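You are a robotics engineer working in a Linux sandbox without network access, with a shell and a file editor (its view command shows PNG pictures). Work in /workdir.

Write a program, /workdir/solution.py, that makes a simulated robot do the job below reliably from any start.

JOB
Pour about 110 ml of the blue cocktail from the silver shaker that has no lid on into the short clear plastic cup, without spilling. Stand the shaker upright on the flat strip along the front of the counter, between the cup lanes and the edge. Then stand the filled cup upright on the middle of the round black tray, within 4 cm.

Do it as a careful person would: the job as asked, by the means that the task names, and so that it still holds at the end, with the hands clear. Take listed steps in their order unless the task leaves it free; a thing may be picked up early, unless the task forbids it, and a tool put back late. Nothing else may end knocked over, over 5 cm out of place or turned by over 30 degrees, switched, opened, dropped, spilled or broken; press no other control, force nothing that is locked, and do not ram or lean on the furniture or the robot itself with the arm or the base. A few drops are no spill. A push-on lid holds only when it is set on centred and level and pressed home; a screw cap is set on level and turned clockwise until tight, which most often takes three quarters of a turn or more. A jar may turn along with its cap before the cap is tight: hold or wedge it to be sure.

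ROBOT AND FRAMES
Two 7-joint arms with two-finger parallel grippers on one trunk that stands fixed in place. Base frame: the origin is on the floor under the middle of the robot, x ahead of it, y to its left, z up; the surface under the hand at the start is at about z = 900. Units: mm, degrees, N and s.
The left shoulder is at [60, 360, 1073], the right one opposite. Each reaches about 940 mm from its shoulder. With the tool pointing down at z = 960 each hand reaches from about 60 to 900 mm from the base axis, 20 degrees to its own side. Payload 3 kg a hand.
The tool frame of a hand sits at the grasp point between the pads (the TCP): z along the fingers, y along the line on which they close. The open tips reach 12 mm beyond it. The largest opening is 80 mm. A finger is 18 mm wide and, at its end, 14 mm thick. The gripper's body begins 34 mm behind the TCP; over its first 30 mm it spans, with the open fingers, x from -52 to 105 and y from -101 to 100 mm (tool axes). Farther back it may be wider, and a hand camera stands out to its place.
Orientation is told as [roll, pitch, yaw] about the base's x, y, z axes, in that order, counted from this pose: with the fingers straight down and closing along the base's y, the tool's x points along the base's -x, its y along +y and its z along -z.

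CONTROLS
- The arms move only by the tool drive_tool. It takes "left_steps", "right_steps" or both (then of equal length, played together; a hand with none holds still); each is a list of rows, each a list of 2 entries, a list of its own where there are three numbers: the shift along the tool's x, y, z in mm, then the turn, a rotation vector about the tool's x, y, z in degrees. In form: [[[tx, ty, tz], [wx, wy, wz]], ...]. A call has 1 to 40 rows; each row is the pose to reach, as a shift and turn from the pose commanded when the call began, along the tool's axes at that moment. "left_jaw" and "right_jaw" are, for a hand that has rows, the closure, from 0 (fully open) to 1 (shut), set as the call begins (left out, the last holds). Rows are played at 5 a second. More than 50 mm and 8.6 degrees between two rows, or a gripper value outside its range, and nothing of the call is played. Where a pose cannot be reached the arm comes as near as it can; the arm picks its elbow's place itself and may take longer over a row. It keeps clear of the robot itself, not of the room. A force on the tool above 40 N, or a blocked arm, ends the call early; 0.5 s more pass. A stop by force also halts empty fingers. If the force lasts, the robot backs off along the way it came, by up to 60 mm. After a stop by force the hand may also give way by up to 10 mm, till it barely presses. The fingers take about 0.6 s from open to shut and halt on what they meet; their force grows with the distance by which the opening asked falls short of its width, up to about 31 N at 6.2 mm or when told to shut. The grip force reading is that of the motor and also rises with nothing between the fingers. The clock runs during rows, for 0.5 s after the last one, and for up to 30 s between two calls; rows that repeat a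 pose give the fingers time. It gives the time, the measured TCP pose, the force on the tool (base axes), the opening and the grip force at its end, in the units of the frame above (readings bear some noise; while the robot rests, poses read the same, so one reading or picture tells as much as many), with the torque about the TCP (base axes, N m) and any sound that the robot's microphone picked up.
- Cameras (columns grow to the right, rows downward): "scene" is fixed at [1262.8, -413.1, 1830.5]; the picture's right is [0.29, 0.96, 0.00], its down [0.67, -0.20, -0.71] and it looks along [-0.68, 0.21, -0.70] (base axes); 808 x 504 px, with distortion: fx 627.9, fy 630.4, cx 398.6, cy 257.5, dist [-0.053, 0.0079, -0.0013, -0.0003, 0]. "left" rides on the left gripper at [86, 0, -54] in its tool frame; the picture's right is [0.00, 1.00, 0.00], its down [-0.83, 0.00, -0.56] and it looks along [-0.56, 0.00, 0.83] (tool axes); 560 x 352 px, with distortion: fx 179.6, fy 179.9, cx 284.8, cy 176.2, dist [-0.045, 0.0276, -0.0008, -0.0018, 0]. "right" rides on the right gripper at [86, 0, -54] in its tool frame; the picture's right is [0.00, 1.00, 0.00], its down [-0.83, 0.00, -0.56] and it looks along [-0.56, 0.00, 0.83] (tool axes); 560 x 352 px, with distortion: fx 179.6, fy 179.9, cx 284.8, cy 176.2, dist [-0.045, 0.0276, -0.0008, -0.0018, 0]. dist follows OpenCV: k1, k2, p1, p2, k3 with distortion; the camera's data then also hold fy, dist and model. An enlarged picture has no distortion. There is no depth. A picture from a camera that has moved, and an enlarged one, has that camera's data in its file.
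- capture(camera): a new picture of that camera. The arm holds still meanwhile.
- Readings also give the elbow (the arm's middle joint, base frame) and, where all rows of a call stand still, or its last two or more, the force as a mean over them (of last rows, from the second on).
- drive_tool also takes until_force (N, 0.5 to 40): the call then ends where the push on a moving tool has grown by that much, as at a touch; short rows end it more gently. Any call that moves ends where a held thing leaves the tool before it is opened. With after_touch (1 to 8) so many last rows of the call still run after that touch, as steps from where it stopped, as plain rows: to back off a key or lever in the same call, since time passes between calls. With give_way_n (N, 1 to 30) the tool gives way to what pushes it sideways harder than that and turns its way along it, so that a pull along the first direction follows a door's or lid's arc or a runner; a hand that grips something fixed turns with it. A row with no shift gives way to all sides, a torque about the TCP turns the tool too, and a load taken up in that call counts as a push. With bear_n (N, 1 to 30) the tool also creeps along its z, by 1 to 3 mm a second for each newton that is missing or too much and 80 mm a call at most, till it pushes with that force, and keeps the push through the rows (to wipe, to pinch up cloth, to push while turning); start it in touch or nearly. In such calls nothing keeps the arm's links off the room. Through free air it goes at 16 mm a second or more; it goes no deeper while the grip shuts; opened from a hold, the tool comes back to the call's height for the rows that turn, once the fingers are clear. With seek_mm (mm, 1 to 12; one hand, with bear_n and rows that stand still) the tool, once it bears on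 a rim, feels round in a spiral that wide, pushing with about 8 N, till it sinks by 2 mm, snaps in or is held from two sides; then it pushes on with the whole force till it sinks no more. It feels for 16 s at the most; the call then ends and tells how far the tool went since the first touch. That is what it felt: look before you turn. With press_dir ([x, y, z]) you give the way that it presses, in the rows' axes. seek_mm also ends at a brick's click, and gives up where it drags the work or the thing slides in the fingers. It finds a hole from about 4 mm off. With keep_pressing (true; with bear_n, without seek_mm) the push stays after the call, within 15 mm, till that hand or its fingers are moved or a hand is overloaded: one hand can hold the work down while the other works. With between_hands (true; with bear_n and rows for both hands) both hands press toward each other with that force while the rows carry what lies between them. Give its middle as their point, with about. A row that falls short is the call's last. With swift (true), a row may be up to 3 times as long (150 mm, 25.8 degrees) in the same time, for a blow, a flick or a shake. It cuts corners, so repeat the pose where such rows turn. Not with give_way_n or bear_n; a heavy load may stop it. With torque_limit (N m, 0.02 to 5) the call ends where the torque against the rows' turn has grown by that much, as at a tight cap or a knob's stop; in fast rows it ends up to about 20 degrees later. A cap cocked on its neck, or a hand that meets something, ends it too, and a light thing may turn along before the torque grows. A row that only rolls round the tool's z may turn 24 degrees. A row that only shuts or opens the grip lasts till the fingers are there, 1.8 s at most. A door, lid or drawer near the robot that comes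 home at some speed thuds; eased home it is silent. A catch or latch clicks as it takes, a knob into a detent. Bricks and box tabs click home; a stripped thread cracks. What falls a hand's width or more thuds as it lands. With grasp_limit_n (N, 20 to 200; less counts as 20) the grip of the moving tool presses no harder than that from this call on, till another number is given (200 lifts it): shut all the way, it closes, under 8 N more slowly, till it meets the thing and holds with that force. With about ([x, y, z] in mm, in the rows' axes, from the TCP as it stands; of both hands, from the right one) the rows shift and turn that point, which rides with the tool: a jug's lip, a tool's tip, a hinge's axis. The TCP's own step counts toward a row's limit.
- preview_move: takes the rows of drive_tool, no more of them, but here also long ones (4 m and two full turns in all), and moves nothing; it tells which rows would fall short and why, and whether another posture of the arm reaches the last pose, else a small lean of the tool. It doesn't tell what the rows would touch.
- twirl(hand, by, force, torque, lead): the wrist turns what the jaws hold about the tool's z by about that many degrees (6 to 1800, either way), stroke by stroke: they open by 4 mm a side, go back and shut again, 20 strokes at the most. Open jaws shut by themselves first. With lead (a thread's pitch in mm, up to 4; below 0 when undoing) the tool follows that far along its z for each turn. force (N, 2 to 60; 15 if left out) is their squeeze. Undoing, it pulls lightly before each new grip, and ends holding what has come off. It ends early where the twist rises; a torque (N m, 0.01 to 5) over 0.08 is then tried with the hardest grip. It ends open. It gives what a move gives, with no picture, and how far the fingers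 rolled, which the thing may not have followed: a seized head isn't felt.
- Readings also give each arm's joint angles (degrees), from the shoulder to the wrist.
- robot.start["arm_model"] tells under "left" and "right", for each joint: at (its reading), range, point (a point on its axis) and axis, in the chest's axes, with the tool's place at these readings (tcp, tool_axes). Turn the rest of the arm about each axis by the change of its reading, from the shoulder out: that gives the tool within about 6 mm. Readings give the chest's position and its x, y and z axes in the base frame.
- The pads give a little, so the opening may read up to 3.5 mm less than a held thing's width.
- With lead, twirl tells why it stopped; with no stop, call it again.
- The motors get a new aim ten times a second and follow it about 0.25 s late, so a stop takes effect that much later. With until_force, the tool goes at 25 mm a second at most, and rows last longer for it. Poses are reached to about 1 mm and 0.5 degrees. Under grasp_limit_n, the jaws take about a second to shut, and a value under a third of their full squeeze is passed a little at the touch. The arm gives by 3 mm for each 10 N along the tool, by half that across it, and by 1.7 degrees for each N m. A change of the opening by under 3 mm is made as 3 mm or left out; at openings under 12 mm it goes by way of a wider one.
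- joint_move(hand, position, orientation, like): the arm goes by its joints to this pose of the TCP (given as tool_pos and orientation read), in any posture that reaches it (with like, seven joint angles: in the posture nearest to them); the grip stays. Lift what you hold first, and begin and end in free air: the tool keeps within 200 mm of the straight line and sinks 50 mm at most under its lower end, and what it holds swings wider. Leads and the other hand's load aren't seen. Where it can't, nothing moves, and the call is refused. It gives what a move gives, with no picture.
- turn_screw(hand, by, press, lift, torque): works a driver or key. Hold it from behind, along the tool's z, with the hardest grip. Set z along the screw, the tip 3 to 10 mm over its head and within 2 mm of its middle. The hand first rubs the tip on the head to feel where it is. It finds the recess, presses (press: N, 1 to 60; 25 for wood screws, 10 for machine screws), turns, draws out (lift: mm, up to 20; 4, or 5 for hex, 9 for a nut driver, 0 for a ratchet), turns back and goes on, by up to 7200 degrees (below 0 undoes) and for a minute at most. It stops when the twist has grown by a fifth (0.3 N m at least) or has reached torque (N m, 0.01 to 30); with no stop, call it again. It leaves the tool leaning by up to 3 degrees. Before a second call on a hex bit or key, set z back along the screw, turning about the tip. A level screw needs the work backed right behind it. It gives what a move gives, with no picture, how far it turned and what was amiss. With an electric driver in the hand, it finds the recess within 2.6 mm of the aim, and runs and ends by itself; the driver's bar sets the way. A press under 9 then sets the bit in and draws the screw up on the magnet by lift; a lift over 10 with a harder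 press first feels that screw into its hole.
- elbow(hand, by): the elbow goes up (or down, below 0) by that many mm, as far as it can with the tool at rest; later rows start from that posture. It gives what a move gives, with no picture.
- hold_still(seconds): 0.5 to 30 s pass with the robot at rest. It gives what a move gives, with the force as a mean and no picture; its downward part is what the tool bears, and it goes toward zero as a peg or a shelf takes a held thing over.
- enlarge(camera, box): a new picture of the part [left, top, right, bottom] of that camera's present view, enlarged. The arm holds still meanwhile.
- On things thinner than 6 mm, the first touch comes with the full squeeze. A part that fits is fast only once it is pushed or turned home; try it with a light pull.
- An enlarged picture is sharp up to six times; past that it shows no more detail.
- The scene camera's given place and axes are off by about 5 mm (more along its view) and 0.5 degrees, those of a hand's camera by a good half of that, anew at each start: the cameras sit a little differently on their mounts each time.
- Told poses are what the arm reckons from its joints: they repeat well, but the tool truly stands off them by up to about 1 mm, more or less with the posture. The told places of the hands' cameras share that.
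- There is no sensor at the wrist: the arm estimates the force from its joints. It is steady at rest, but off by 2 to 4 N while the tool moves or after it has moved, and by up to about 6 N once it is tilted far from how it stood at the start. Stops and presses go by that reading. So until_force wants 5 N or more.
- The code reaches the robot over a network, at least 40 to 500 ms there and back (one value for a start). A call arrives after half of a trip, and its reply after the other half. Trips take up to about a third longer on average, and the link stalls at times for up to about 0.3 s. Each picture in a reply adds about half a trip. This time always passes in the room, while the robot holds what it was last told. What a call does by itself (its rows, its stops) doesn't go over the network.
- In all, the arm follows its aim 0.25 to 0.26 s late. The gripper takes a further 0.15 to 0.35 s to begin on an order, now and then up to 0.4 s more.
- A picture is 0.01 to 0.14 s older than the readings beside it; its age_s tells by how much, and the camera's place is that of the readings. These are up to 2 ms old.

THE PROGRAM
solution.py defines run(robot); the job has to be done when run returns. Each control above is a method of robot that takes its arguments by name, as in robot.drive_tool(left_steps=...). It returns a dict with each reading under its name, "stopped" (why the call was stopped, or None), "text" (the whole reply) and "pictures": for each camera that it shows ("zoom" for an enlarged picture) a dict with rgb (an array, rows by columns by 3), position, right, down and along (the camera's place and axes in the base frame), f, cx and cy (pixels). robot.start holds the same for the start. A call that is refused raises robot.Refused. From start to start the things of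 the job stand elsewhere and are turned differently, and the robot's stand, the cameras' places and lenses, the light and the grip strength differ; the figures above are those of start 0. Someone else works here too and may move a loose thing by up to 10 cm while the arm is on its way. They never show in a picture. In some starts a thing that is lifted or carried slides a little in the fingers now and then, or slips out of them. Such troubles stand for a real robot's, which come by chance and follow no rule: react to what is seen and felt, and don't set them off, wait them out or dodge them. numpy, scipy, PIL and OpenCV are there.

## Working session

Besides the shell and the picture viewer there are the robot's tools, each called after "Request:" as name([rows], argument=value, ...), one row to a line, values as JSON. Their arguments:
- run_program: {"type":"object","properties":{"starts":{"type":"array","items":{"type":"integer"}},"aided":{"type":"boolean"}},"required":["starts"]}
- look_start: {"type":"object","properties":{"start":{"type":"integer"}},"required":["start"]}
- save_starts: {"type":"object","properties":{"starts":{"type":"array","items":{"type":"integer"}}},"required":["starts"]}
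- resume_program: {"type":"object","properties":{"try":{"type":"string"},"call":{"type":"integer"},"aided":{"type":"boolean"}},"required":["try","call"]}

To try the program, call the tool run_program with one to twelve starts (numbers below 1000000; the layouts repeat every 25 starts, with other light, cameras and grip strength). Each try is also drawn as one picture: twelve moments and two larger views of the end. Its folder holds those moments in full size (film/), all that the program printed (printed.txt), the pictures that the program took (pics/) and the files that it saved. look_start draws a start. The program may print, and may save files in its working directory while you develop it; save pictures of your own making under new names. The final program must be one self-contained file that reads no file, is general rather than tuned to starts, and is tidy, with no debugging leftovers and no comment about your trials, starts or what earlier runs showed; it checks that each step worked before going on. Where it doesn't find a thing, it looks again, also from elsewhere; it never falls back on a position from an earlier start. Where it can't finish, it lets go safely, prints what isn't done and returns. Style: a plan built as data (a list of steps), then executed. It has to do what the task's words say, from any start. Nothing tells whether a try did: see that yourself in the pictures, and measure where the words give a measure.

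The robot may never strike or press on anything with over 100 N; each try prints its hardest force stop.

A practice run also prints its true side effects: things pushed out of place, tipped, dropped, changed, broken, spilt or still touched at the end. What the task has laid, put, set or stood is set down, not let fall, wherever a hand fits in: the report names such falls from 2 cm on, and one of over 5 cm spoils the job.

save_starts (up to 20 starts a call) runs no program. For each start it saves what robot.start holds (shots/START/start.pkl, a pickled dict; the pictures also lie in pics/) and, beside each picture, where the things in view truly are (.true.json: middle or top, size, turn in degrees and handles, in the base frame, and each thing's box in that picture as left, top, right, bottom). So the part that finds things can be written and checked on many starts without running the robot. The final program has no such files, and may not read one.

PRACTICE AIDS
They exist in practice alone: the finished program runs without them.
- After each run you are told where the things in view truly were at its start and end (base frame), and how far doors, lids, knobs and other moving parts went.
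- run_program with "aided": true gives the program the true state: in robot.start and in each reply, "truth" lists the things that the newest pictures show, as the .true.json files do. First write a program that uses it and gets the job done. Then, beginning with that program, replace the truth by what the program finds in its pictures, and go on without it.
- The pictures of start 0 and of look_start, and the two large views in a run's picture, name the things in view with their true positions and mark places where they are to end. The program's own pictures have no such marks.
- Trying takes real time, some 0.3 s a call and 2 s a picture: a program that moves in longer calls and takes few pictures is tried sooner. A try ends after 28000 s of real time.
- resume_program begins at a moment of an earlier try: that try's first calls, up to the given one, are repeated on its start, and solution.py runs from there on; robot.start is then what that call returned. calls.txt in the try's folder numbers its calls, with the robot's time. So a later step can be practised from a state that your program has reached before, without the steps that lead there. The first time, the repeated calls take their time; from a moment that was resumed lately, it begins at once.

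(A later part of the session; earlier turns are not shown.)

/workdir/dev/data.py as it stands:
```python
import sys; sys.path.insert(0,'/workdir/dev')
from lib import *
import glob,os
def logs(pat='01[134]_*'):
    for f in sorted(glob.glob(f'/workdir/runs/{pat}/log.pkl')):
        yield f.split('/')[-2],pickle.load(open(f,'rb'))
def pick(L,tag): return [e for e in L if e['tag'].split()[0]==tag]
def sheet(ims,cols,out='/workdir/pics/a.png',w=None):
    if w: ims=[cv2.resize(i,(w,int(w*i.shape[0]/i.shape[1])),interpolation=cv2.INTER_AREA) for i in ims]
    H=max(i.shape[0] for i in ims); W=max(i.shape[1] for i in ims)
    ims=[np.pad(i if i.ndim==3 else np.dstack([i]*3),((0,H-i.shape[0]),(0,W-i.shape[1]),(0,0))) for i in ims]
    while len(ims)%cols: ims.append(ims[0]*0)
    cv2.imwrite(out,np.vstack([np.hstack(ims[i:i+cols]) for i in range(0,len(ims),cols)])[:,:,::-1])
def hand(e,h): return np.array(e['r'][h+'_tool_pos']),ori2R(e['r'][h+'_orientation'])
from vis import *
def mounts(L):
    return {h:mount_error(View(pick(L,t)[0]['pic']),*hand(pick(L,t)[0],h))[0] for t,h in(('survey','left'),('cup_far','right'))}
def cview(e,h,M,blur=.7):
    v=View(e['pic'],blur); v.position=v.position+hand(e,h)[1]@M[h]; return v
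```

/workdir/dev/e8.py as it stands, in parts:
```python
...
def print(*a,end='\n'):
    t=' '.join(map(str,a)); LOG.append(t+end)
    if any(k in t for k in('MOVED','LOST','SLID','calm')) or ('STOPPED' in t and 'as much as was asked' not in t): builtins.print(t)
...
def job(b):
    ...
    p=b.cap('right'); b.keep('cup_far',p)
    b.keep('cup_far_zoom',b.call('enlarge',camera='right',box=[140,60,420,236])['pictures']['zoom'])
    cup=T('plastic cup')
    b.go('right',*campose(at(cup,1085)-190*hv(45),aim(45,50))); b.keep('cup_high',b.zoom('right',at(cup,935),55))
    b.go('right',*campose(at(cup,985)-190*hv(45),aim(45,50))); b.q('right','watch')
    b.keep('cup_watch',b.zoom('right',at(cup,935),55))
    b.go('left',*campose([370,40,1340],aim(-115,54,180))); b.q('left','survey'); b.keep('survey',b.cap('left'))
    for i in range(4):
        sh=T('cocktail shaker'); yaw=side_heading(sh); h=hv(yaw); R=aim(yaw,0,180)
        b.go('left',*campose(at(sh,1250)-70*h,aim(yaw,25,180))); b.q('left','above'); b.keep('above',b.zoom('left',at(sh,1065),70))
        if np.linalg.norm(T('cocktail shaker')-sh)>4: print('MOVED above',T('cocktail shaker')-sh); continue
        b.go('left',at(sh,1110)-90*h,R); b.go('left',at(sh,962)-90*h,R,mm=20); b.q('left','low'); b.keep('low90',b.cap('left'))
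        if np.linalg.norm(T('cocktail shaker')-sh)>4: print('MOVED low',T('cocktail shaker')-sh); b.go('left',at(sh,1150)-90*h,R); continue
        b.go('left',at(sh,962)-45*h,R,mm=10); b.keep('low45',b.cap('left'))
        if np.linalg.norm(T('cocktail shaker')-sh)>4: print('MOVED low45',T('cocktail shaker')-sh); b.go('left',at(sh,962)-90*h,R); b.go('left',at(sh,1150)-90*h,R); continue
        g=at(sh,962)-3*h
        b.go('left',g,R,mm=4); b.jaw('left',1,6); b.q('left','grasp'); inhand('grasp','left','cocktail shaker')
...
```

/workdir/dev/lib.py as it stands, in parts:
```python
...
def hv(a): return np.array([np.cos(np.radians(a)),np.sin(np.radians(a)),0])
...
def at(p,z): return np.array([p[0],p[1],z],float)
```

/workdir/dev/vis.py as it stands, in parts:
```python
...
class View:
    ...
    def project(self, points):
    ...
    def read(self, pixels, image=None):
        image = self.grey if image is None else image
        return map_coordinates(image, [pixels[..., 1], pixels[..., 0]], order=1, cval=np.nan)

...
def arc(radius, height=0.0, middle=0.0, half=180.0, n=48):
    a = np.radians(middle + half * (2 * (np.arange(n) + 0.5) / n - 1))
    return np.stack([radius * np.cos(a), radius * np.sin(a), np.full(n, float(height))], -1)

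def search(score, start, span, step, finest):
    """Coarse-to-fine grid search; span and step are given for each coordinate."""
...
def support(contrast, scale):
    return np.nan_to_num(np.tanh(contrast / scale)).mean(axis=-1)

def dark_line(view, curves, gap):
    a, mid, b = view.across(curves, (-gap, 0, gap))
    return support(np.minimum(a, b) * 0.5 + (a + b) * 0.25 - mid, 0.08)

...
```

```bash
cd /workdir/dev && cat >> vis.py <<'E'

def bearing(v):
    return float(np.degrees(np.arctan2(v[1], v[0])))

def cup_score(view, feet, gap=2.5):
    facing = bearing(view.position - feet.mean(axis=0))
    rim = dark_line(view, feet[:, None] + arc(40.6, 75.5, n=64), gap)
    step = dark_line(view, feet[:, None] + arc(38.7, 63.5, facing, 85, 32), gap)
    return (rim + step) / 2

def inner_radius(depth):
    return 29.3 + 0.13 * depth

def millilitres(depth):
    low, high = inner_radius(0), inner_radius(depth)
    return np.pi * depth * (low * low + low * high + high * high) / 3000

DEPTHS = np.arange(-6, 58, 0.2)
def wall_map(view, foot):
    away = bearing(foot - view.position)
    pixels = view.project(np.array([foot + arc(inner_radius(d), 1.5 + d, away, 55, 45) for d in DEPTHS]))
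    return np.stack([view.read(pixels, view.log[..., c]) for c in range(3)], -1)

def depth_in_cup(view, empty, foot):
    change = np.nan_to_num(wall_map(view, foot) - wall_map(empty, foot))
    change -= np.median(change[DEPTHS > 48], axis=(0, 1))
    dark, blue = -change[..., 0], change[..., 1:].mean(axis=-1) - change[..., 0]
    wet = np.median(np.clip(dark / 0.3, 0, 1) + np.clip(blue / 0.12, 0, 1), axis=1) / 2
    return max(DEPTHS[np.argmax(np.cumsum(wet - 0.45))], 0.0)
E
cat > v.py <<'E'
from data import *
for n,L in logs():
    M=mounts(L); e=pick(L,'cup_high')[0]; c=at(e['T']['plastic cup']['centre'],895); v=cview(e,'right',M)
    b,q=search(lambda p:cup_score(v,p),c,[8,8,5],[1,1,1],.15); s='%-12s %s %.2f'%(n,(b-c).round(1),q)
    ref=cview(pick(L,'ref')[0],'right',M); a=hv(45); T=np.array([a,np.cross(UP,a),UP])
    f,q=search(lambda p:cup_score(ref,b+p@T),[0,0,0],[0,4,4],[.5,.5,.5],.1); s+=' %s %.2f '%(f.round(1),q); f=b+f@T
    P=pick(L,'pour')
    vs=[millilitres(depth_in_cup(cview(e,'right',M),ref,f)) for e in P]
    s+=' '.join('%.1f:%.0f'%(float(e['tag'].split()[1]),x) for e,x in zip(P,vs) if x>0)
    s+='  => %.1f'%millilitres(depth_in_cup(cview(pick(L,'calm')[0],'right',M),ref,f))
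    print(s)
E
time python3 v.py
```

```text
011_start15  [ 2.8  1.  -2. ] 0.36 [ 0.   0.9 -1.6] 0.23 79.0:17 81.0:48 82.7:80 83.5:94 84.0:106  => 108.4
011_start18  [-0.6  0.  -0.8] 0.32 [0.  1.  0.6] 0.51 77.0:2 79.0:35 81.0:67 82.2:85 83.0:104 83.2:112  => 118.5
011_start5   [ 2.5  2.4 -1.4] 0.27 [0.  1.2 1.2] 0.27 79.0:8 81.0:43 82.9:75 83.9:91 84.4:98 84.7:103 84.9:110  => 117.1
013_start1   [-4.9 -0.1  2.2] 0.27 [ 0.  -2.8 -2.6] 0.54 77.0:4 79.0:35 81.0:65 82.1:95 82.4:103  => 112.7
013_start10  [ 2.4  3.9 -3.8] 0.45 [0.  0.8 3.2] 0.14 77.0:21 79.0:56 80.4:83 81.0:98  => 108.4
013_start11  [ 2.   1.9 -1.4] 0.33 [ 0.   0.1 -1.3] 0.26 79.0:25 81.0:68 82.2:75 83.2:97 83.6:103  => 112.0
013_start12  [ 2.8  2.5 -4.5] 0.36 [0.  0.4 1.6] 0.29 77.0:0 79.0:23 81.0:63 82.3:83 83.2:101 83.5:108  => 112.0
013_start2   [ 2.4  1.5 -1. ] 0.35 [0.  1.1 1.6] 0.22 79.0:5 81.0:33 83.0:63 84.3:83 85.0:96 85.5:103  => 110.5
013_start3   [-0.5 -0.8 -1.1] 0.36 [ 0.  -0.2  0.9] 0.53 77.0:11 79.0:43 80.9:79 81.7:97 82.0:113  => 114.9
013_start4   [ 1.5  1.5 -2. ] 0.30 [ 0.  -0.7 -1.6] 0.17 77.0:0 79.0:37 81.0:73 82.2:91 82.9:103 83.3:113  => 122.2
013_start6   [ 2.6 -0.2 -3.6] 0.37 [ 0.  -0.3  1.4] 0.27 79.0:17 81.0:46 83.0:77 84.1:93 84.8:109  => 116.3
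013_start7   [ 2.4  1.6 -1.8] 0.35 [0.  0.2 1.5] 0.27 79.0:16 81.0:45 82.6:73 83.5:83 84.0:94  => 104.8
013_start9   [-1.2 -1.4  0.4] 0.32 [0.  0.2 0. ] 0.51 77.0:4 79.0:43 80.7:73 81.6:92 81.9:101  => 111.3
014_start13  [-1.2  0.2 -0.8] 0.31 [ 0.  -0.8  0.9] 0.52 81.0:17 83.0:45 84.7:81 85.3:87 85.9:99  => 103.4
014_start14  [ 2.8  1.2 -2.8] 0.48 [ 0.  0. -1.] 0.28 79.0:17 81.0:54 82.7:80 83.7:101 84.1:108  => 116.3
014_start17  [ 2.5  0.6 -2.6] 0.42 [0.  0.2 1.8] 0.34 79.0:11 81.0:41 82.9:69 84.0:96 84.3:106  => 108.4
014_start19  [ 2.   3.1 -4. ] 0.29 [0.  2.2 4.1] 0.22 79.0:1 81.0:35 83.0:63 84.6:83 85.6:94 86.3:107 86.8:111  => 120.0
014_start20  [ 3.1  3.6 -3.4] 0.31 [0.  3.3 3.5] 0.21 77.0:15 79.0:54 80.5:77 81.5:106  => 114.2
014_start21  [ 2.8  3.1 -3.1] 0.37 [ 0.  -1.2  3.5] 0.30 87.0:9 89.0:16 91.0:33 93.0:60 94.3:77 95.2:88  => 102.0
014_start22  [ 1.9  2.8 -3.8] 0.32 [ 0.  -0.2  1.1] 0.11 77.0:13 79.0:52 81.0:87 82.1:108 82.7:121  => 131.2
014_start23  [ 2.6  2.2 -1.6] 0.31 [0.  0.  1.1] 0.27 77.0:12 79.0:47 81.0:80 82.2:111 82.4:115  => 123.0
014_start24  [-1.2 -2.4  1.4] 0.30 [ 0.  -0.1 -0.9] 0.65 79.0:31 81.0:57 82.2:85 82.5:99  => 106.9
014_start41  [ 2.8  2.4 -3.8] 0.42 [0.  0.1 1.1] 0.18 77.0:12 79.0:43 80.9:73 82.0:97 82.3:108  => 117.1
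real	0m14.195s
user	0m13.683s
sys	0m0.684s
```

```bash
cd /workdir/dev && cat > v.py <<'E'
from data import *
ims=[]
for n,L in logs('013_start[2]'):
    M=mounts(L)
    for t in('cup_high','ref'):
        e=pick(L,t)[0]; print(e['T']['plastic cup']); c=at(e['T']['plastic cup']['centre'],895); v=cview(e,'right',M)
        im=cv2.resize(e['pic']['rgb'],None,fx=3,fy=3,interpolation=cv2.INTER_CUBIC)
        a=bearing(v.position-c)
        for cur in(arc(40.6,75.5,n=64),arc(38.7,63.5,a,85,32)):
            b,q=search(lambda p:dark_line(v,p[:,None]+cur,2.5),c,[10,10,6],[1,1,.5],.15); print(b-c,q)
            for u in v.project(c+cur): cv2.circle(im,tuple(((u+.5)*3).astype(int).tolist()),2,(255,0,0),-1)
            for u in v.project(b+cur): cv2.circle(im,tuple(((u+.5)*3).astype(int).tolist()),2,(0,255,0),-1)
        ims.append(im[350:,350:1350][::-1,::-1])
sheet(ims,2)
E
time python3 v.py
```

```text
{'name': 'plastic cup', 'centre': [833.0, -74.0, 933.0], 'size': [82.0, 80.0, 75.0], 'yaw': -90.0, 'tilt': 0, 'foot_top_z': [895.0, 970.0]}
[ 0.   -0.88  1.  ] 0.961792528629303
[ 1.75  1.   -2.38] 0.802711009979248
{'name': 'plastic cup', 'centre': [833.0, -74.0, 933.0], 'size': [82.0, 80.0, 75.0], 'yaw': -90.0, 'tilt': 0, 'foot_top_z': [895.0, 970.0]}
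[0.5  0.38 1.19] 0.657835841178894
[0.25 0.25 0.75] 0.8980326652526855
real	0m1.050s
user	0m1.111s
sys	0m0.141s
```

View /workdir/pics/a.png

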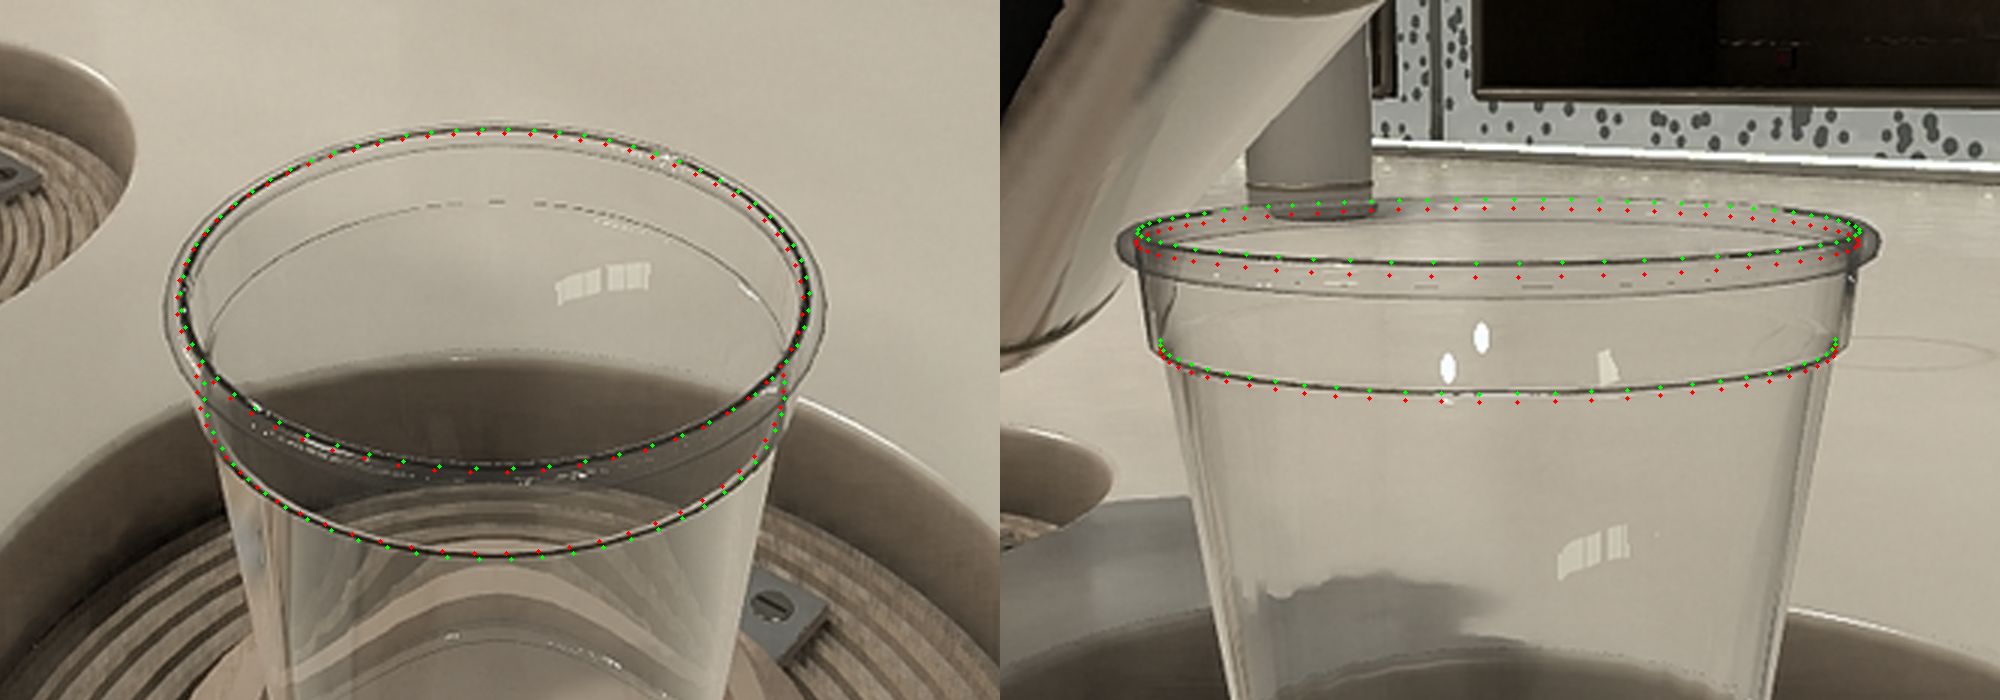

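```bash
cd /workdir/dev && cat > v.py <<'E'
from data import *
A=[]
for n,L in logs():
    M=mounts(L); e=pick(L,'cup_high')[0]; c=at(e['T']['plastic cup']['centre'],895); v=cview(e,'right',M); a=bearing(v.position-c)
    b,q=search(lambda p:dark_line(v,p[:,None]+arc(40.6,75.5,n=64),2.5),c,[6,6,4],[1,1,.5],.15)
    def sc(v,b,rz,a): return np.array([dark_line(v,b+arc(r,z,a,85,32),2.5) for r,z in rz])
    g,q2=search(lambda rz:sc(v,b,rz,a),[38.5,63],[2,3],[.25,.25],.15)
    v=cview(pick(L,'cup_watch')[0],'right',M); a=bearing(v.position-c); T=np.array([hv(a),np.cross(UP,hv(a)),UP])
    f,q3=search(lambda p:dark_line(v,(b+p@T)[:,None]+arc(40.6,75.5,a,85,32),2.5),[0,0,0],[0,3,2],[.3,.3,.3],.1); f=b+f@T
    g2,q4=search(lambda rz:sc(v,f,rz,a),[38.5,63],[2,3],[.25,.25],.15)
    A.append([*(b-c),q,*g,q2,*(f-b),q3,*g2,q4])
print(np.median(A,0),np.std(A,0),sep='\n')
E
time python3 v.py
```

```text
[ 0.38  0.   -0.19  0.96 38.38 62.    0.68 -0.26  0.27  0.15  0.82 38.62 63.25  0.87]
[0.71 0.89 0.89 0.02 0.27 0.22 0.12 0.56 0.56 0.68 0.09 0.33 0.8  0.06]
real	0m9.362s
user	0m8.894s
sys	0m0.642s
```

```bash
cd /workdir/dev && python3 - <<'E'
s=open('vis.py').read()
i=s.index('def cup_score'); j=s.index('def inner_radius')
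s=s[:i]+'''def rim_score(view, feet, gap=2.5):
    return dark_line(view, feet[:, None] + arc(40.6, 75.5, n=64), gap)

def step_score(view, feet, gap=2.5):
    return dark_line(view, feet[:, None] + arc(38.6, 63.5, bearing(view.position - feet[0]), 85, 32), gap)

'''+s[j:]
open('vis.py','w').write(s)
E
cat > v.py <<'E'
from data import *
for n,L in logs():
    M=mounts(L); e=pick(L,'cup_high')[0]; c=at(e['T']['plastic cup']['centre'],895); v=cview(e,'right',M)
    b,q=search(lambda p:rim_score(v,p),c,[8,8,4],[1,1,.5],.15); s='%-12s %s %.2f'%(n,(b-c).round(1),q)
    ref=cview(pick(L,'ref')[0],'right',M); a=hv(45); T=np.array([a,np.cross(UP,a),UP])
    f,q=search(lambda p:step_score(ref,b+p@T),[0,0,0],[0,4,4],[.4,.4,.4],.1); s+=' %s %.2f '%(f.round(1),q); f=b+f@T
    P=pick(L,'pour')
    vs=[millilitres(depth_in_cup(cview(e,'right',M),ref,f)) for e in P]
    s+=' '.join('%.1f:%.0f'%(float(e['tag'].split()[1]),x) for e,x in zip(P,vs) if x>0)
    s+='  => %.1f'%millilitres(depth_in_cup(cview(pick(L,'calm')[0],'right',M),ref,f))
    print(s)
ims=[]
for n,L in logs('014_start2[23]'):
    ims+=[e['pic']['rgb'][::-1,::-1][:,110:450] for e in pick(L,'pour')[-5:]+pick(L,'calm')]
sheet(ims,6)
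E
time python3 v.py
```

```text
011_start15  [ 1.  -0.9 -0.8] 0.97 [0.  1.3 0.1] 0.84 79.0:12 81.0:43 82.7:73 83.5:87 84.0:98  => 100.5
011_start18  [ 0.4  0.9 -0.9] 0.98 [0.  0.5 0.4] 0.90 77.0:2 79.0:36 81.0:67 82.2:85 83.0:104 83.2:113  => 118.5
011_start5   [ 0.6  0.5 -0.2] 0.94 [0.  1.  0.2] 0.79 79.0:11 81.0:44 82.9:77 83.9:92 84.4:100 84.7:104 84.9:111  => 118.5
013_start1   [-1.5  2.1 -0.2] 0.94 [ 0.  -2.1 -0.9] 0.84 77.0:2 79.0:34 81.0:63 82.1:94 82.4:103  => 112.0
013_start10  [0.1 1.5 0.2] 0.97 [ 0.   0.2 -0.5] 0.95 77.0:24 79.0:58 80.4:85 81.0:100  => 109.8
013_start11  [-0.4 -0.4  0.7] 0.97 [ 0.   0.4 -0.6] 0.90 79.0:20 81.0:62 82.2:69 83.2:91 83.6:97  => 104.8
013_start12  [ 0.4  0.  -0.2] 0.99 [0.  1.  0.2] 0.83 79.0:18 81.0:58 82.3:77 83.2:94 83.5:101  => 104.8
013_start2   [ 0.  -0.9  1. ] 0.96 [ 0.   0.5 -0.1] 0.88 79.0:8 81.0:35 83.0:65 84.3:85 85.0:97 85.5:105  => 112.7
013_start3   [ 0.5  0.2 -1.2] 1.00 [ 0.  -0.2  0.5] 0.80 77.0:10 79.0:43 80.9:79 81.7:97 82.0:113  => 115.6
013_start4   [-0.5 -0.4 -0.2] 0.93 [ 0.  -0.5 -0.5] 0.85 79.0:31 81.0:67 82.2:85 82.9:96 83.3:106  => 114.2
013_start6   [ 1.9 -1.2 -2.9] 0.91 [0.  0.  0.6] 0.64 79.0:18 81.0:48 83.0:78 84.1:94 84.8:111  => 117.8
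013_start7   [ 0.1 -0.5  0.1] 0.97 [ 0.   1.1 -0.2] 0.76 79.0:19 81.0:48 82.6:75 83.5:86 84.0:96  => 106.9
013_start9   [ 0.1 -0.4 -0.1] 0.96 [0. 0. 0.] 0.79 77.0:4 79.0:43 80.7:73 81.6:92 81.9:101  => 112.0
014_start13  [-0.4  1.1 -0.9] 0.98 [ 0.  -0.8  0.7] 0.84 81.0:16 83.0:45 84.7:81 85.3:87 85.9:99  => 103.4
014_start14  [ 1.  -0.8 -1.2] 0.99 [0.  0.  0.2] 0.89 79.0:13 81.0:48 82.7:74 83.7:95 84.1:101  => 109.1
014_start17  [ 1.2 -1.1 -1.3] 0.96 [0.  0.3 0.5] 0.85 79.0:13 81.0:43 82.9:71 84.0:98 84.3:107  => 109.8
014_start19  [-0.4  0.8  0.1] 0.97 [0.  0.5 0.2] 0.81 79.0:4 81.0:38 83.0:65 84.6:85 85.6:95 86.3:108 86.8:114  => 122.2
014_start20  [1.  1.2 0.6] 0.93 [ 0.   2.1 -0.3] 0.78 77.0:19 79.0:57 80.5:79 81.5:108  => 115.6
014_start21  [0.1 0.5 1.3] 0.94 [ 0.  -0.4 -0.6] 0.78 87.0:12 89.0:19 91.0:36 93.0:62 94.3:80 95.2:91  => 104.1
014_start22  [-0.4  0.5  0.3] 0.96 [ 0.  -0.1 -0.1] 0.92 77.0:9 79.0:46 81.0:81 82.1:101 82.7:113  => 123.7
014_start23  [ 0.8  0.5 -0.4] 0.96 [0.  0.5 0. ] 0.96 77.0:15 79.0:49 81.0:82 82.2:113 82.4:116  => 124.4
014_start24  [ 1.  -0.9  0.1] 0.96 [ 0.   0.1 -0.1] 0.86 79.0:29 81.0:56 82.2:84 82.5:98  => 106.2
014_start41  [0.4 0.  0.3] 0.98 [ 0.  -0.1 -0.1] 0.95 77.0:7 79.0:37 80.9:67 82.0:91 82.3:101  => 109.8
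real	0m13.494s
user	0m13.011s
sys	0m0.676s
```

View /workdir/pics/a.png

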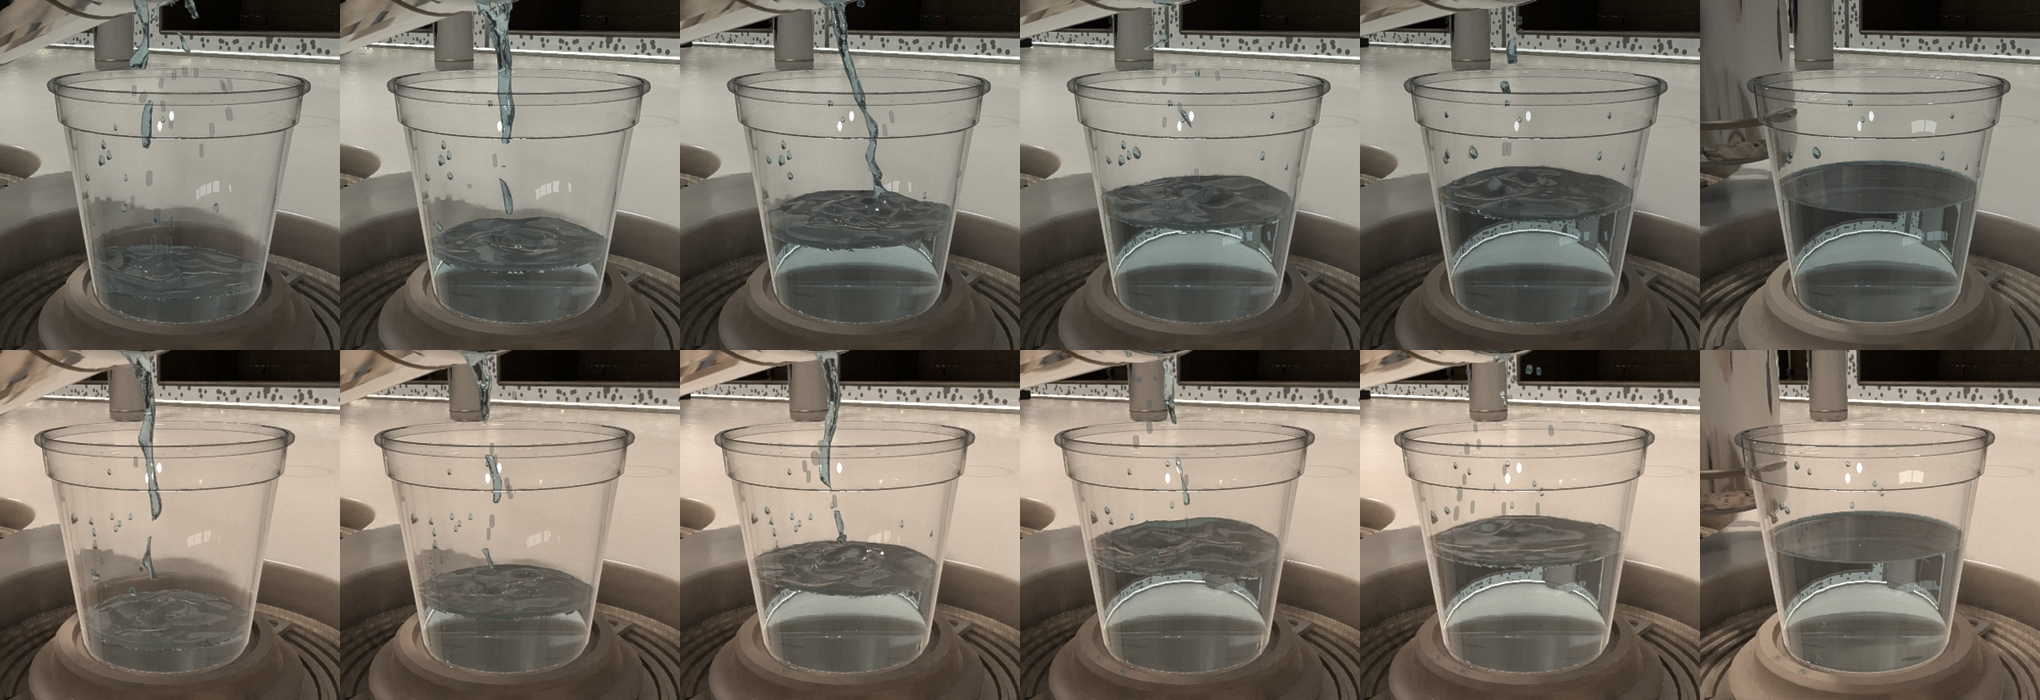

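```bash
cd /workdir/dev && cat > v.py <<'E'
from data import *
ims=[]
for pat in('011_start18','013_start11','014_start13','014_start21','014_start17','014_start14'):
  for n,L in logs(pat):
    for t in('grasp','carried','tilted','poured','back'):
        e=pick(L,t)[0]; im=e['pic']['rgb'].copy(); p,R=hand(e,'left'); T=e['T']['cocktail shaker']; o=R.T@(np.array(T['centre'])-p)
        cv2.putText(im,'%s %s t%d'%(n[4:],o.round(),T['tilt']),(5,340),0,.7,(255,255,0),2); ims.append(im)
sheet(ims,5,w=400)
E
python3 v.py
```

```text
(no output)
```

View /workdir/pics/a.png

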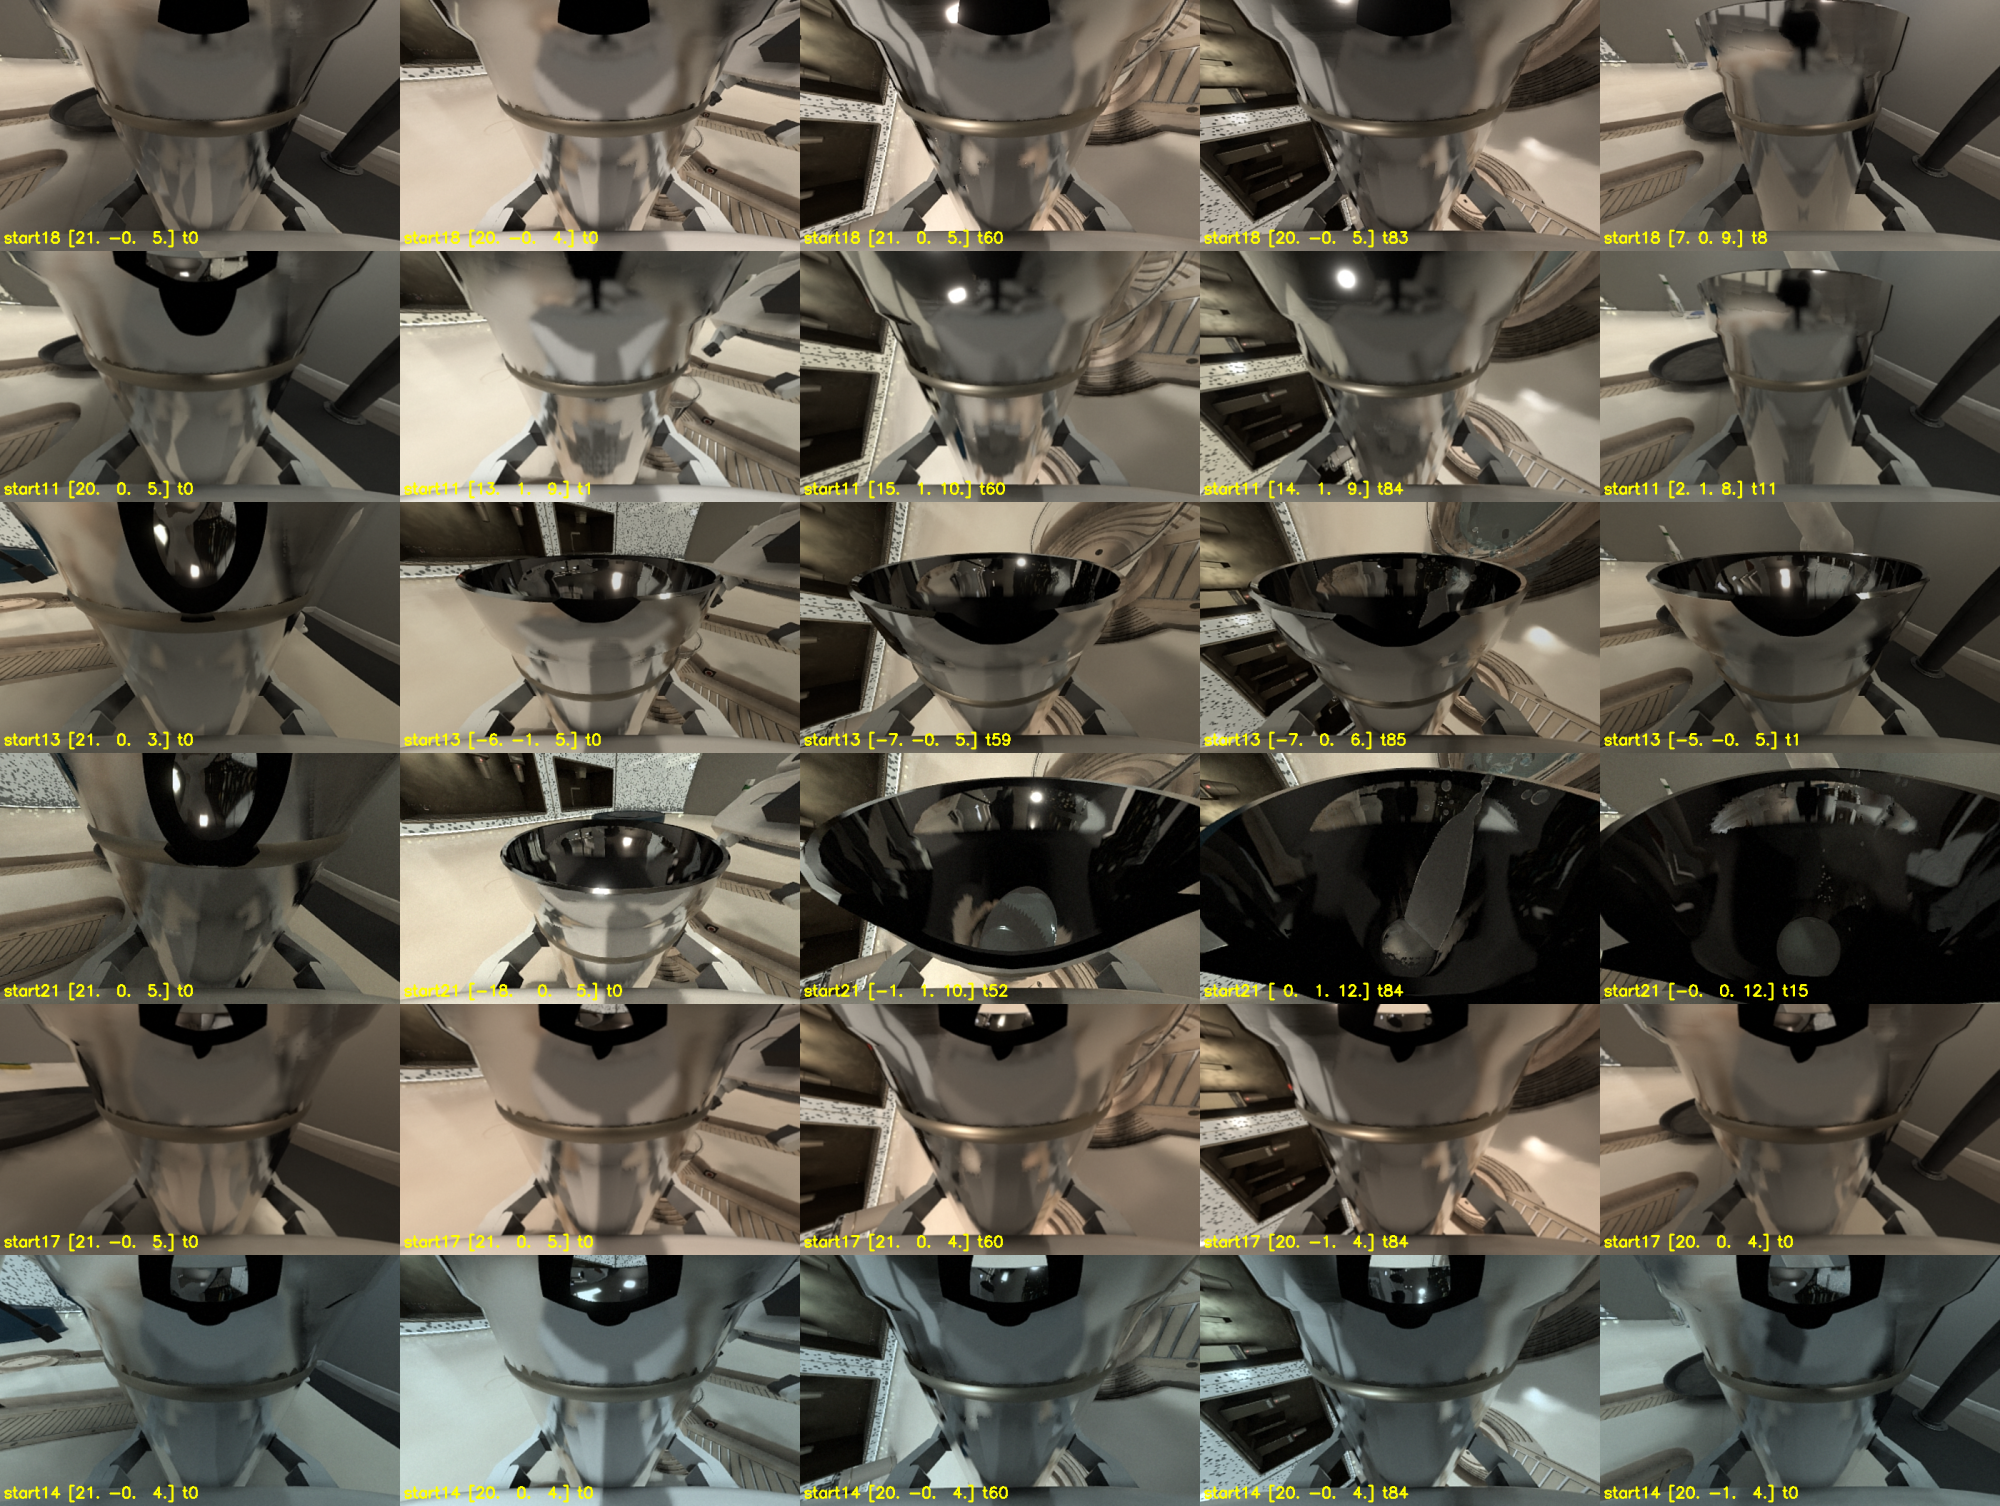

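```bash
cd /workdir/dev && cat > v.py <<'E'
from data import *
ims=[]
for pat in('011_start18','013_start11','014_start13','014_start21','014_start17','014_start14'):
  for n,L in logs(pat):
    for t in('grasp','carried','tilted','low90','back'):
        e=pick(L,t)[0]; v=View(e['pic'],1.2); l=v.log; y=(l[...,0]+l[...,1])/2-l[...,2]; y-=np.median(y[320:,200:360])
        ims.append(np.clip(60+y*700,0,255).astype(np.uint8))
sheet(ims,5,w=400)
E
python3 v.py
```

```text
(no output)
```

View /workdir/pics/a.png

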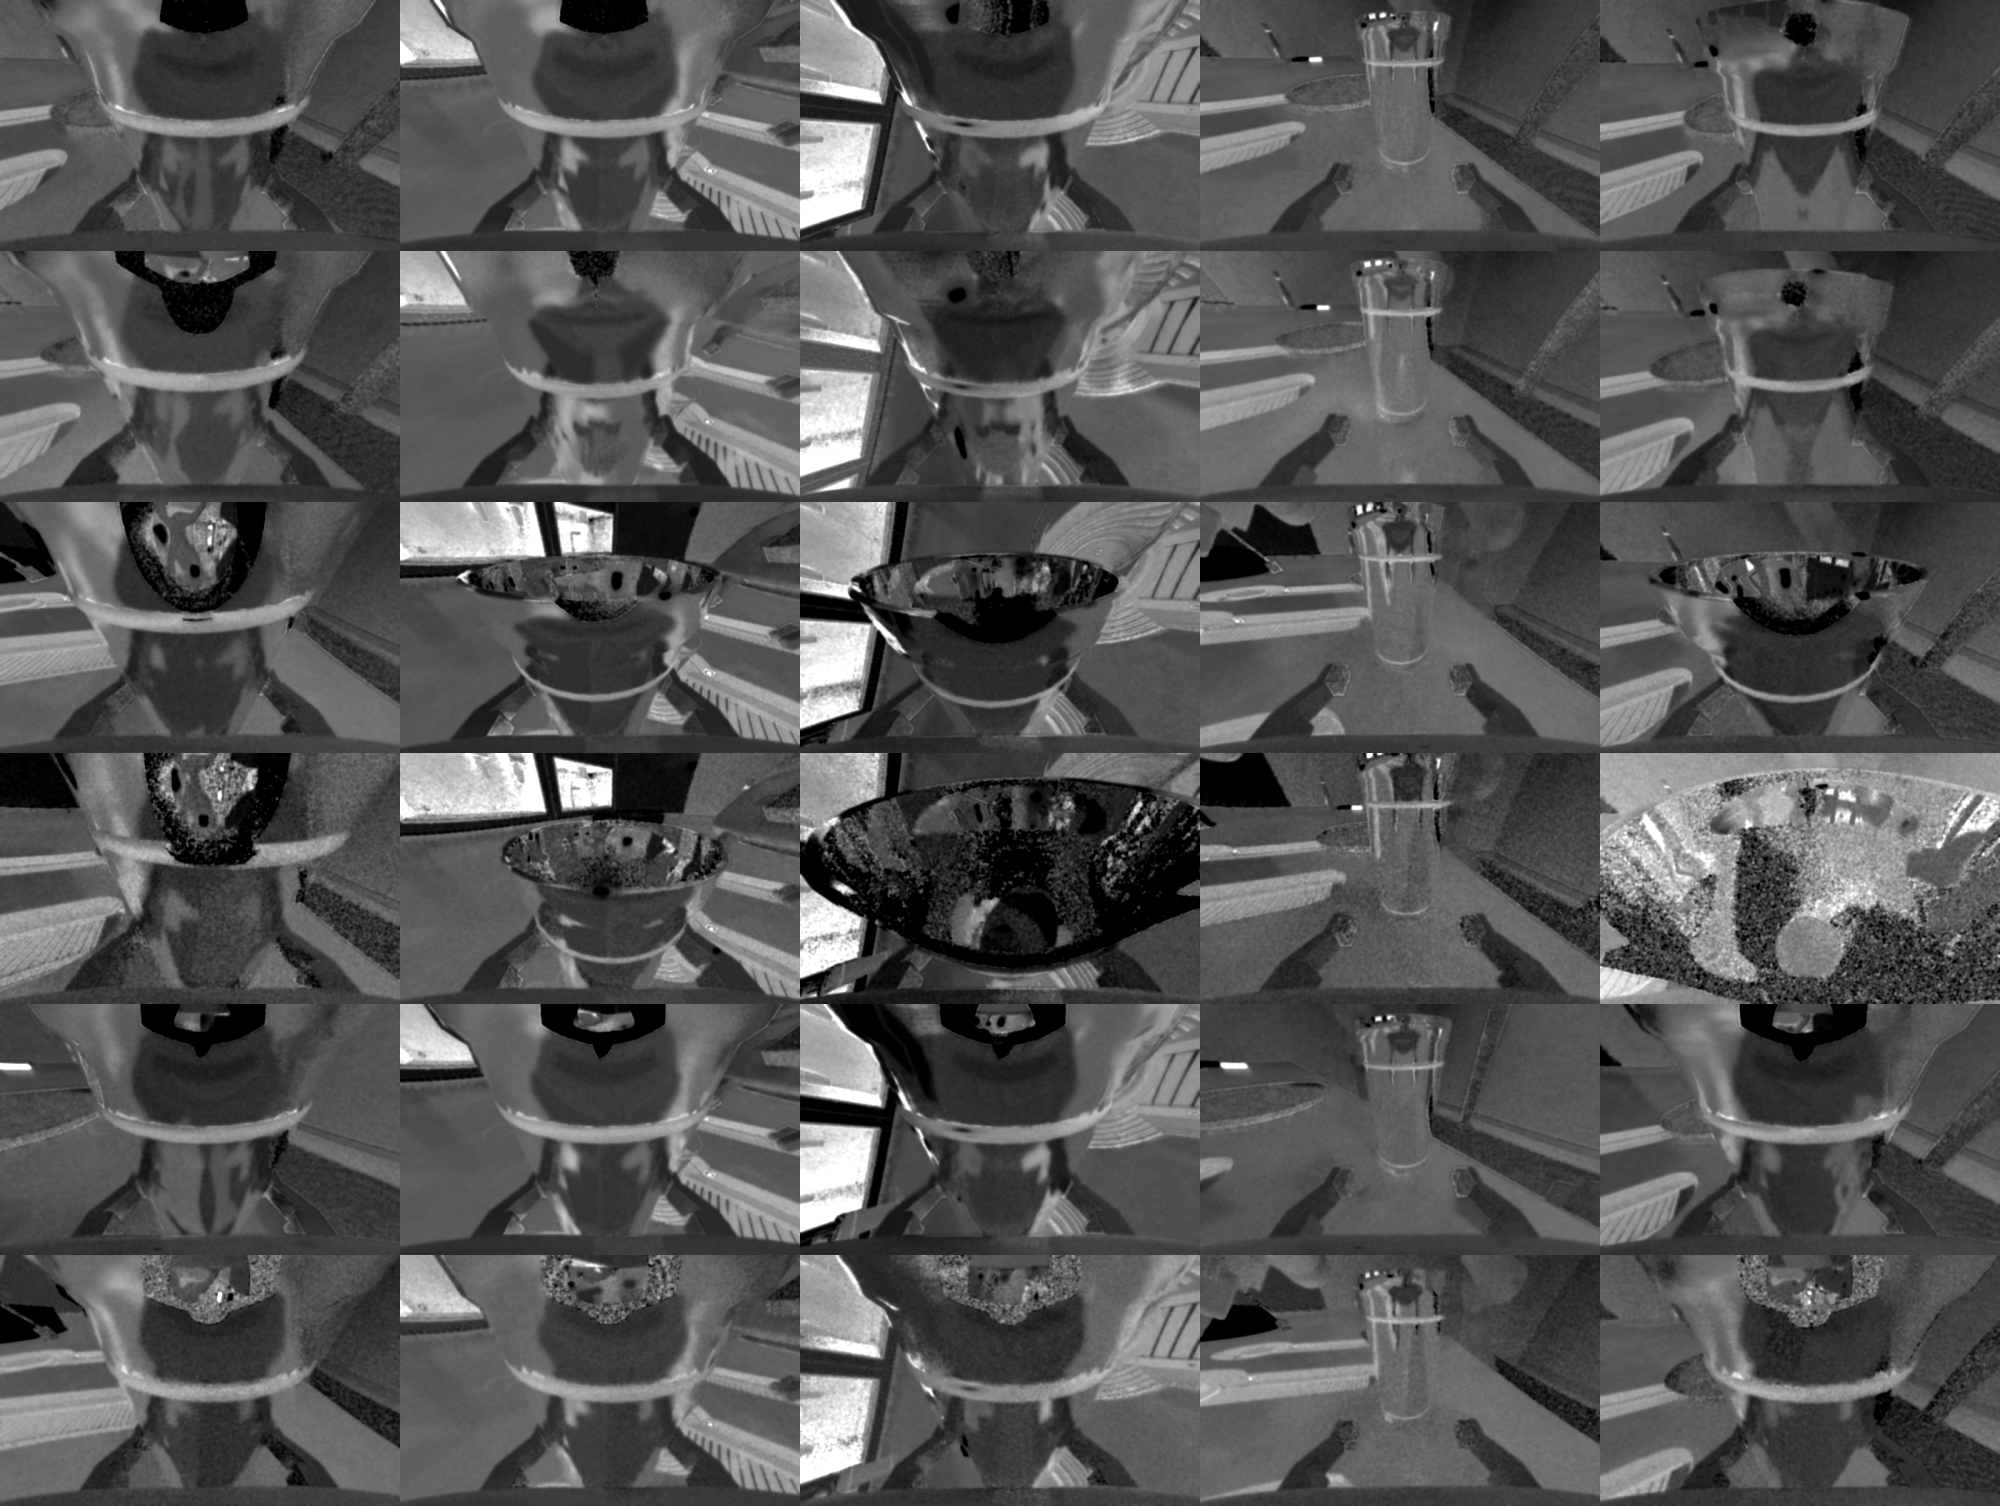

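```bash
cd /workdir/dev && cat >> vis.py <<'E'

def unit(v):
    return v / np.linalg.norm(v, axis=-1, keepdims=True)

def band_score(view, centres, axes, radius=39.3, tube=1.4):
    yellow = view.log[..., :2].mean(axis=-1) - view.log[..., 2]
    sight = view.position - centres
    front = sight - axes * np.sum(sight * axes, axis=-1, keepdims=True)
    reach = np.linalg.norm(front, axis=-1, keepdims=True)
    angles = (np.arccos(np.minimum(radius / reach, 1)) * np.linspace(-1, 1, 36))[..., None]
    front = (front / reach)[:, None]
    side = np.cross(axes[..., None, :], front)
    points = centres[:, None] + radius * (np.cos(angles) * front + np.sin(angles) * side)
    normal = tube * unit(np.cross(view.position - points, np.cos(angles) * side - np.sin(angles) * front))
    a, b, c, d = (view.read(view.project(points + k * normal), yellow) for k in (-1.4, -0.6, 0.6, 1.4))
    return (support(b - a, 0.08) + support(c - d, 0.08)) / 2

def held_band(view, tcp, turn, **k):
    def score(places):
        return band_score(view, tcp + places @ turn.T, unit(places * [1, 0, 1] - [0, 0, 5.5]) @ turn.T, **k)
    return search(score, [52, 0, 12], [24, 2, 16], [.8, 1, .8], .2)
E
cat > v.py <<'E'
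from data import *
import pickle
D=[]
for n,L in logs():
    M=mounts(L)
    for t in('low90','low45','grasp','lifted','carried','tilted','poured','back','down'):
        e=pick(L,t)[0]; D.append((n,t,e,M))
for tube in(1.2,1.5,1.8):
  for radius in(38.5,39.5):
    A=[]
    for n,t,e,M in D:
        if t!='grasp': continue
        v=cview(e,'left',M,1.2); p,R=hand(e,'left'); c=R.T@(at(e['T']['cocktail shaker']['centre'],1032)-p)
        b,q=held_band(v,p,R,radius=radius,tube=tube); A.append([*(b-c),q])
    print(tube,radius,np.median(A,0),np.std(A,0),np.min(A,0)[3])
E
time python3 v.py
```

```text
1.2 38.5 [ 5.    0.26 -2.2   0.53] [1.63 1.03 1.27 0.08] 0.2997618019580841
1.2 39.5 [ 4.9  -0.36 -1.01  0.52] [1.4  0.87 1.13 0.08] 0.30241718888282776
1.5 38.5 [ 3.19  0.36 -0.5   0.68] [0.64 0.69 0.74 0.1 ] 0.33340489864349365
1.5 39.5 [2.4  0.15 0.9  0.68] [0.65 0.65 0.71 0.1 ] 0.3451771140098572
1.8 38.5 [2.1  0.29 0.26 0.75] [0.66 0.78 0.7  0.11] 0.3886195421218872
1.8 39.5 [0.9  0.32 1.8  0.75] [0.65 0.78 0.68 0.11] 0.39430612325668335
real	0m37.265s
user	0m30.888s
sys	0m6.532s
```

```bash
cd /workdir/dev && python3 - <<'E'
s=open('v.py').read()
s=s.replace('(1.2,1.5,1.8)','(1.8,2.0,2.2,2.4)').replace('(38.5,39.5)','(38,39)')
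s+='''
    A=[]
    for n,t,e,M in D:
        if t!='low45': continue
        v=cview(e,'left',M,.8); c=at(e['T']['cocktail shaker']['centre'],1032); p,R=hand(e,'left')
        b,q=search(lambda x:band_score(v,x,UP,radius,tube),c,[6,6,6],[1,1,1],.2); A.append([*(R.T@(b-c)),q])
    print('   low45',np.median(A,0),np.std(A,0),np.min(A,0)[3])
'''
open('v.py','w').write(s)
E
time python3 v.py
```

```text
1.8 38 [ 2.6   0.4  -0.4   0.74] [4.87 0.73 2.46 0.11] 0.3741328716278076
   low45 [ 2.87 -0.32 -1.15  0.63] [0.5  0.79 0.8  0.03] 0.5805753469467163
1.8 39 [1.52 0.29 1.03 0.75] [0.89 0.77 0.79 0.11] 0.3954678177833557
   low45 [ 2.5  -0.17  1.39  0.62] [0.56 0.8  0.91 0.03] 0.5789226293563843
2.0 38 [2.   0.35 0.09 0.75] [4.77 0.83 2.4  0.12] 0.37452980875968933
   low45 [ 2.87 -0.44 -0.45  0.67] [0.47 0.97 1.41 0.03] 0.5901658535003662
2.0 39 [0.9  0.2  1.57 0.75] [0.92 0.72 0.79 0.11] 0.3915122151374817
   low45 [ 2.63 -0.45  1.71  0.66] [0.44 0.76 0.79 0.03] 0.5843903422355652
2.2 38 [1.4  0.33 0.59 0.75] [4.9  0.92 2.42 0.12] 0.3949356973171234
   low45 [ 2.62 -0.17  0.1   0.68] [0.49 1.14 2.05 0.03] 0.610706627368927
2.2 39 [0.5  0.21 2.04 0.76] [5.13 0.8  2.39 0.12] 0.36388903856277466
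   low45 [ 2.26 -0.37  2.24  0.68] [0.35 0.93 1.42 0.03] 0.6058147549629211
2.4 38 [-0.6   0.57  1.53  0.75] [4.94 0.88 2.83 0.11] 0.3974706828594208
   low45 [ 2.38 -0.05  0.66  0.68] [0.71 1.08 2.78 0.03] 0.6143523454666138
2.4 39 [-0.9   0.44  2.89  0.76] [5.1  0.81 2.31 0.12] 0.38640230894088745
   low45 [ 2.13 -0.15  3.07  0.68] [0.64 1.02 2.36 0.03] 0.6146191954612732
real	0m59.211s
user	0m50.441s
sys	0m8.958s
```

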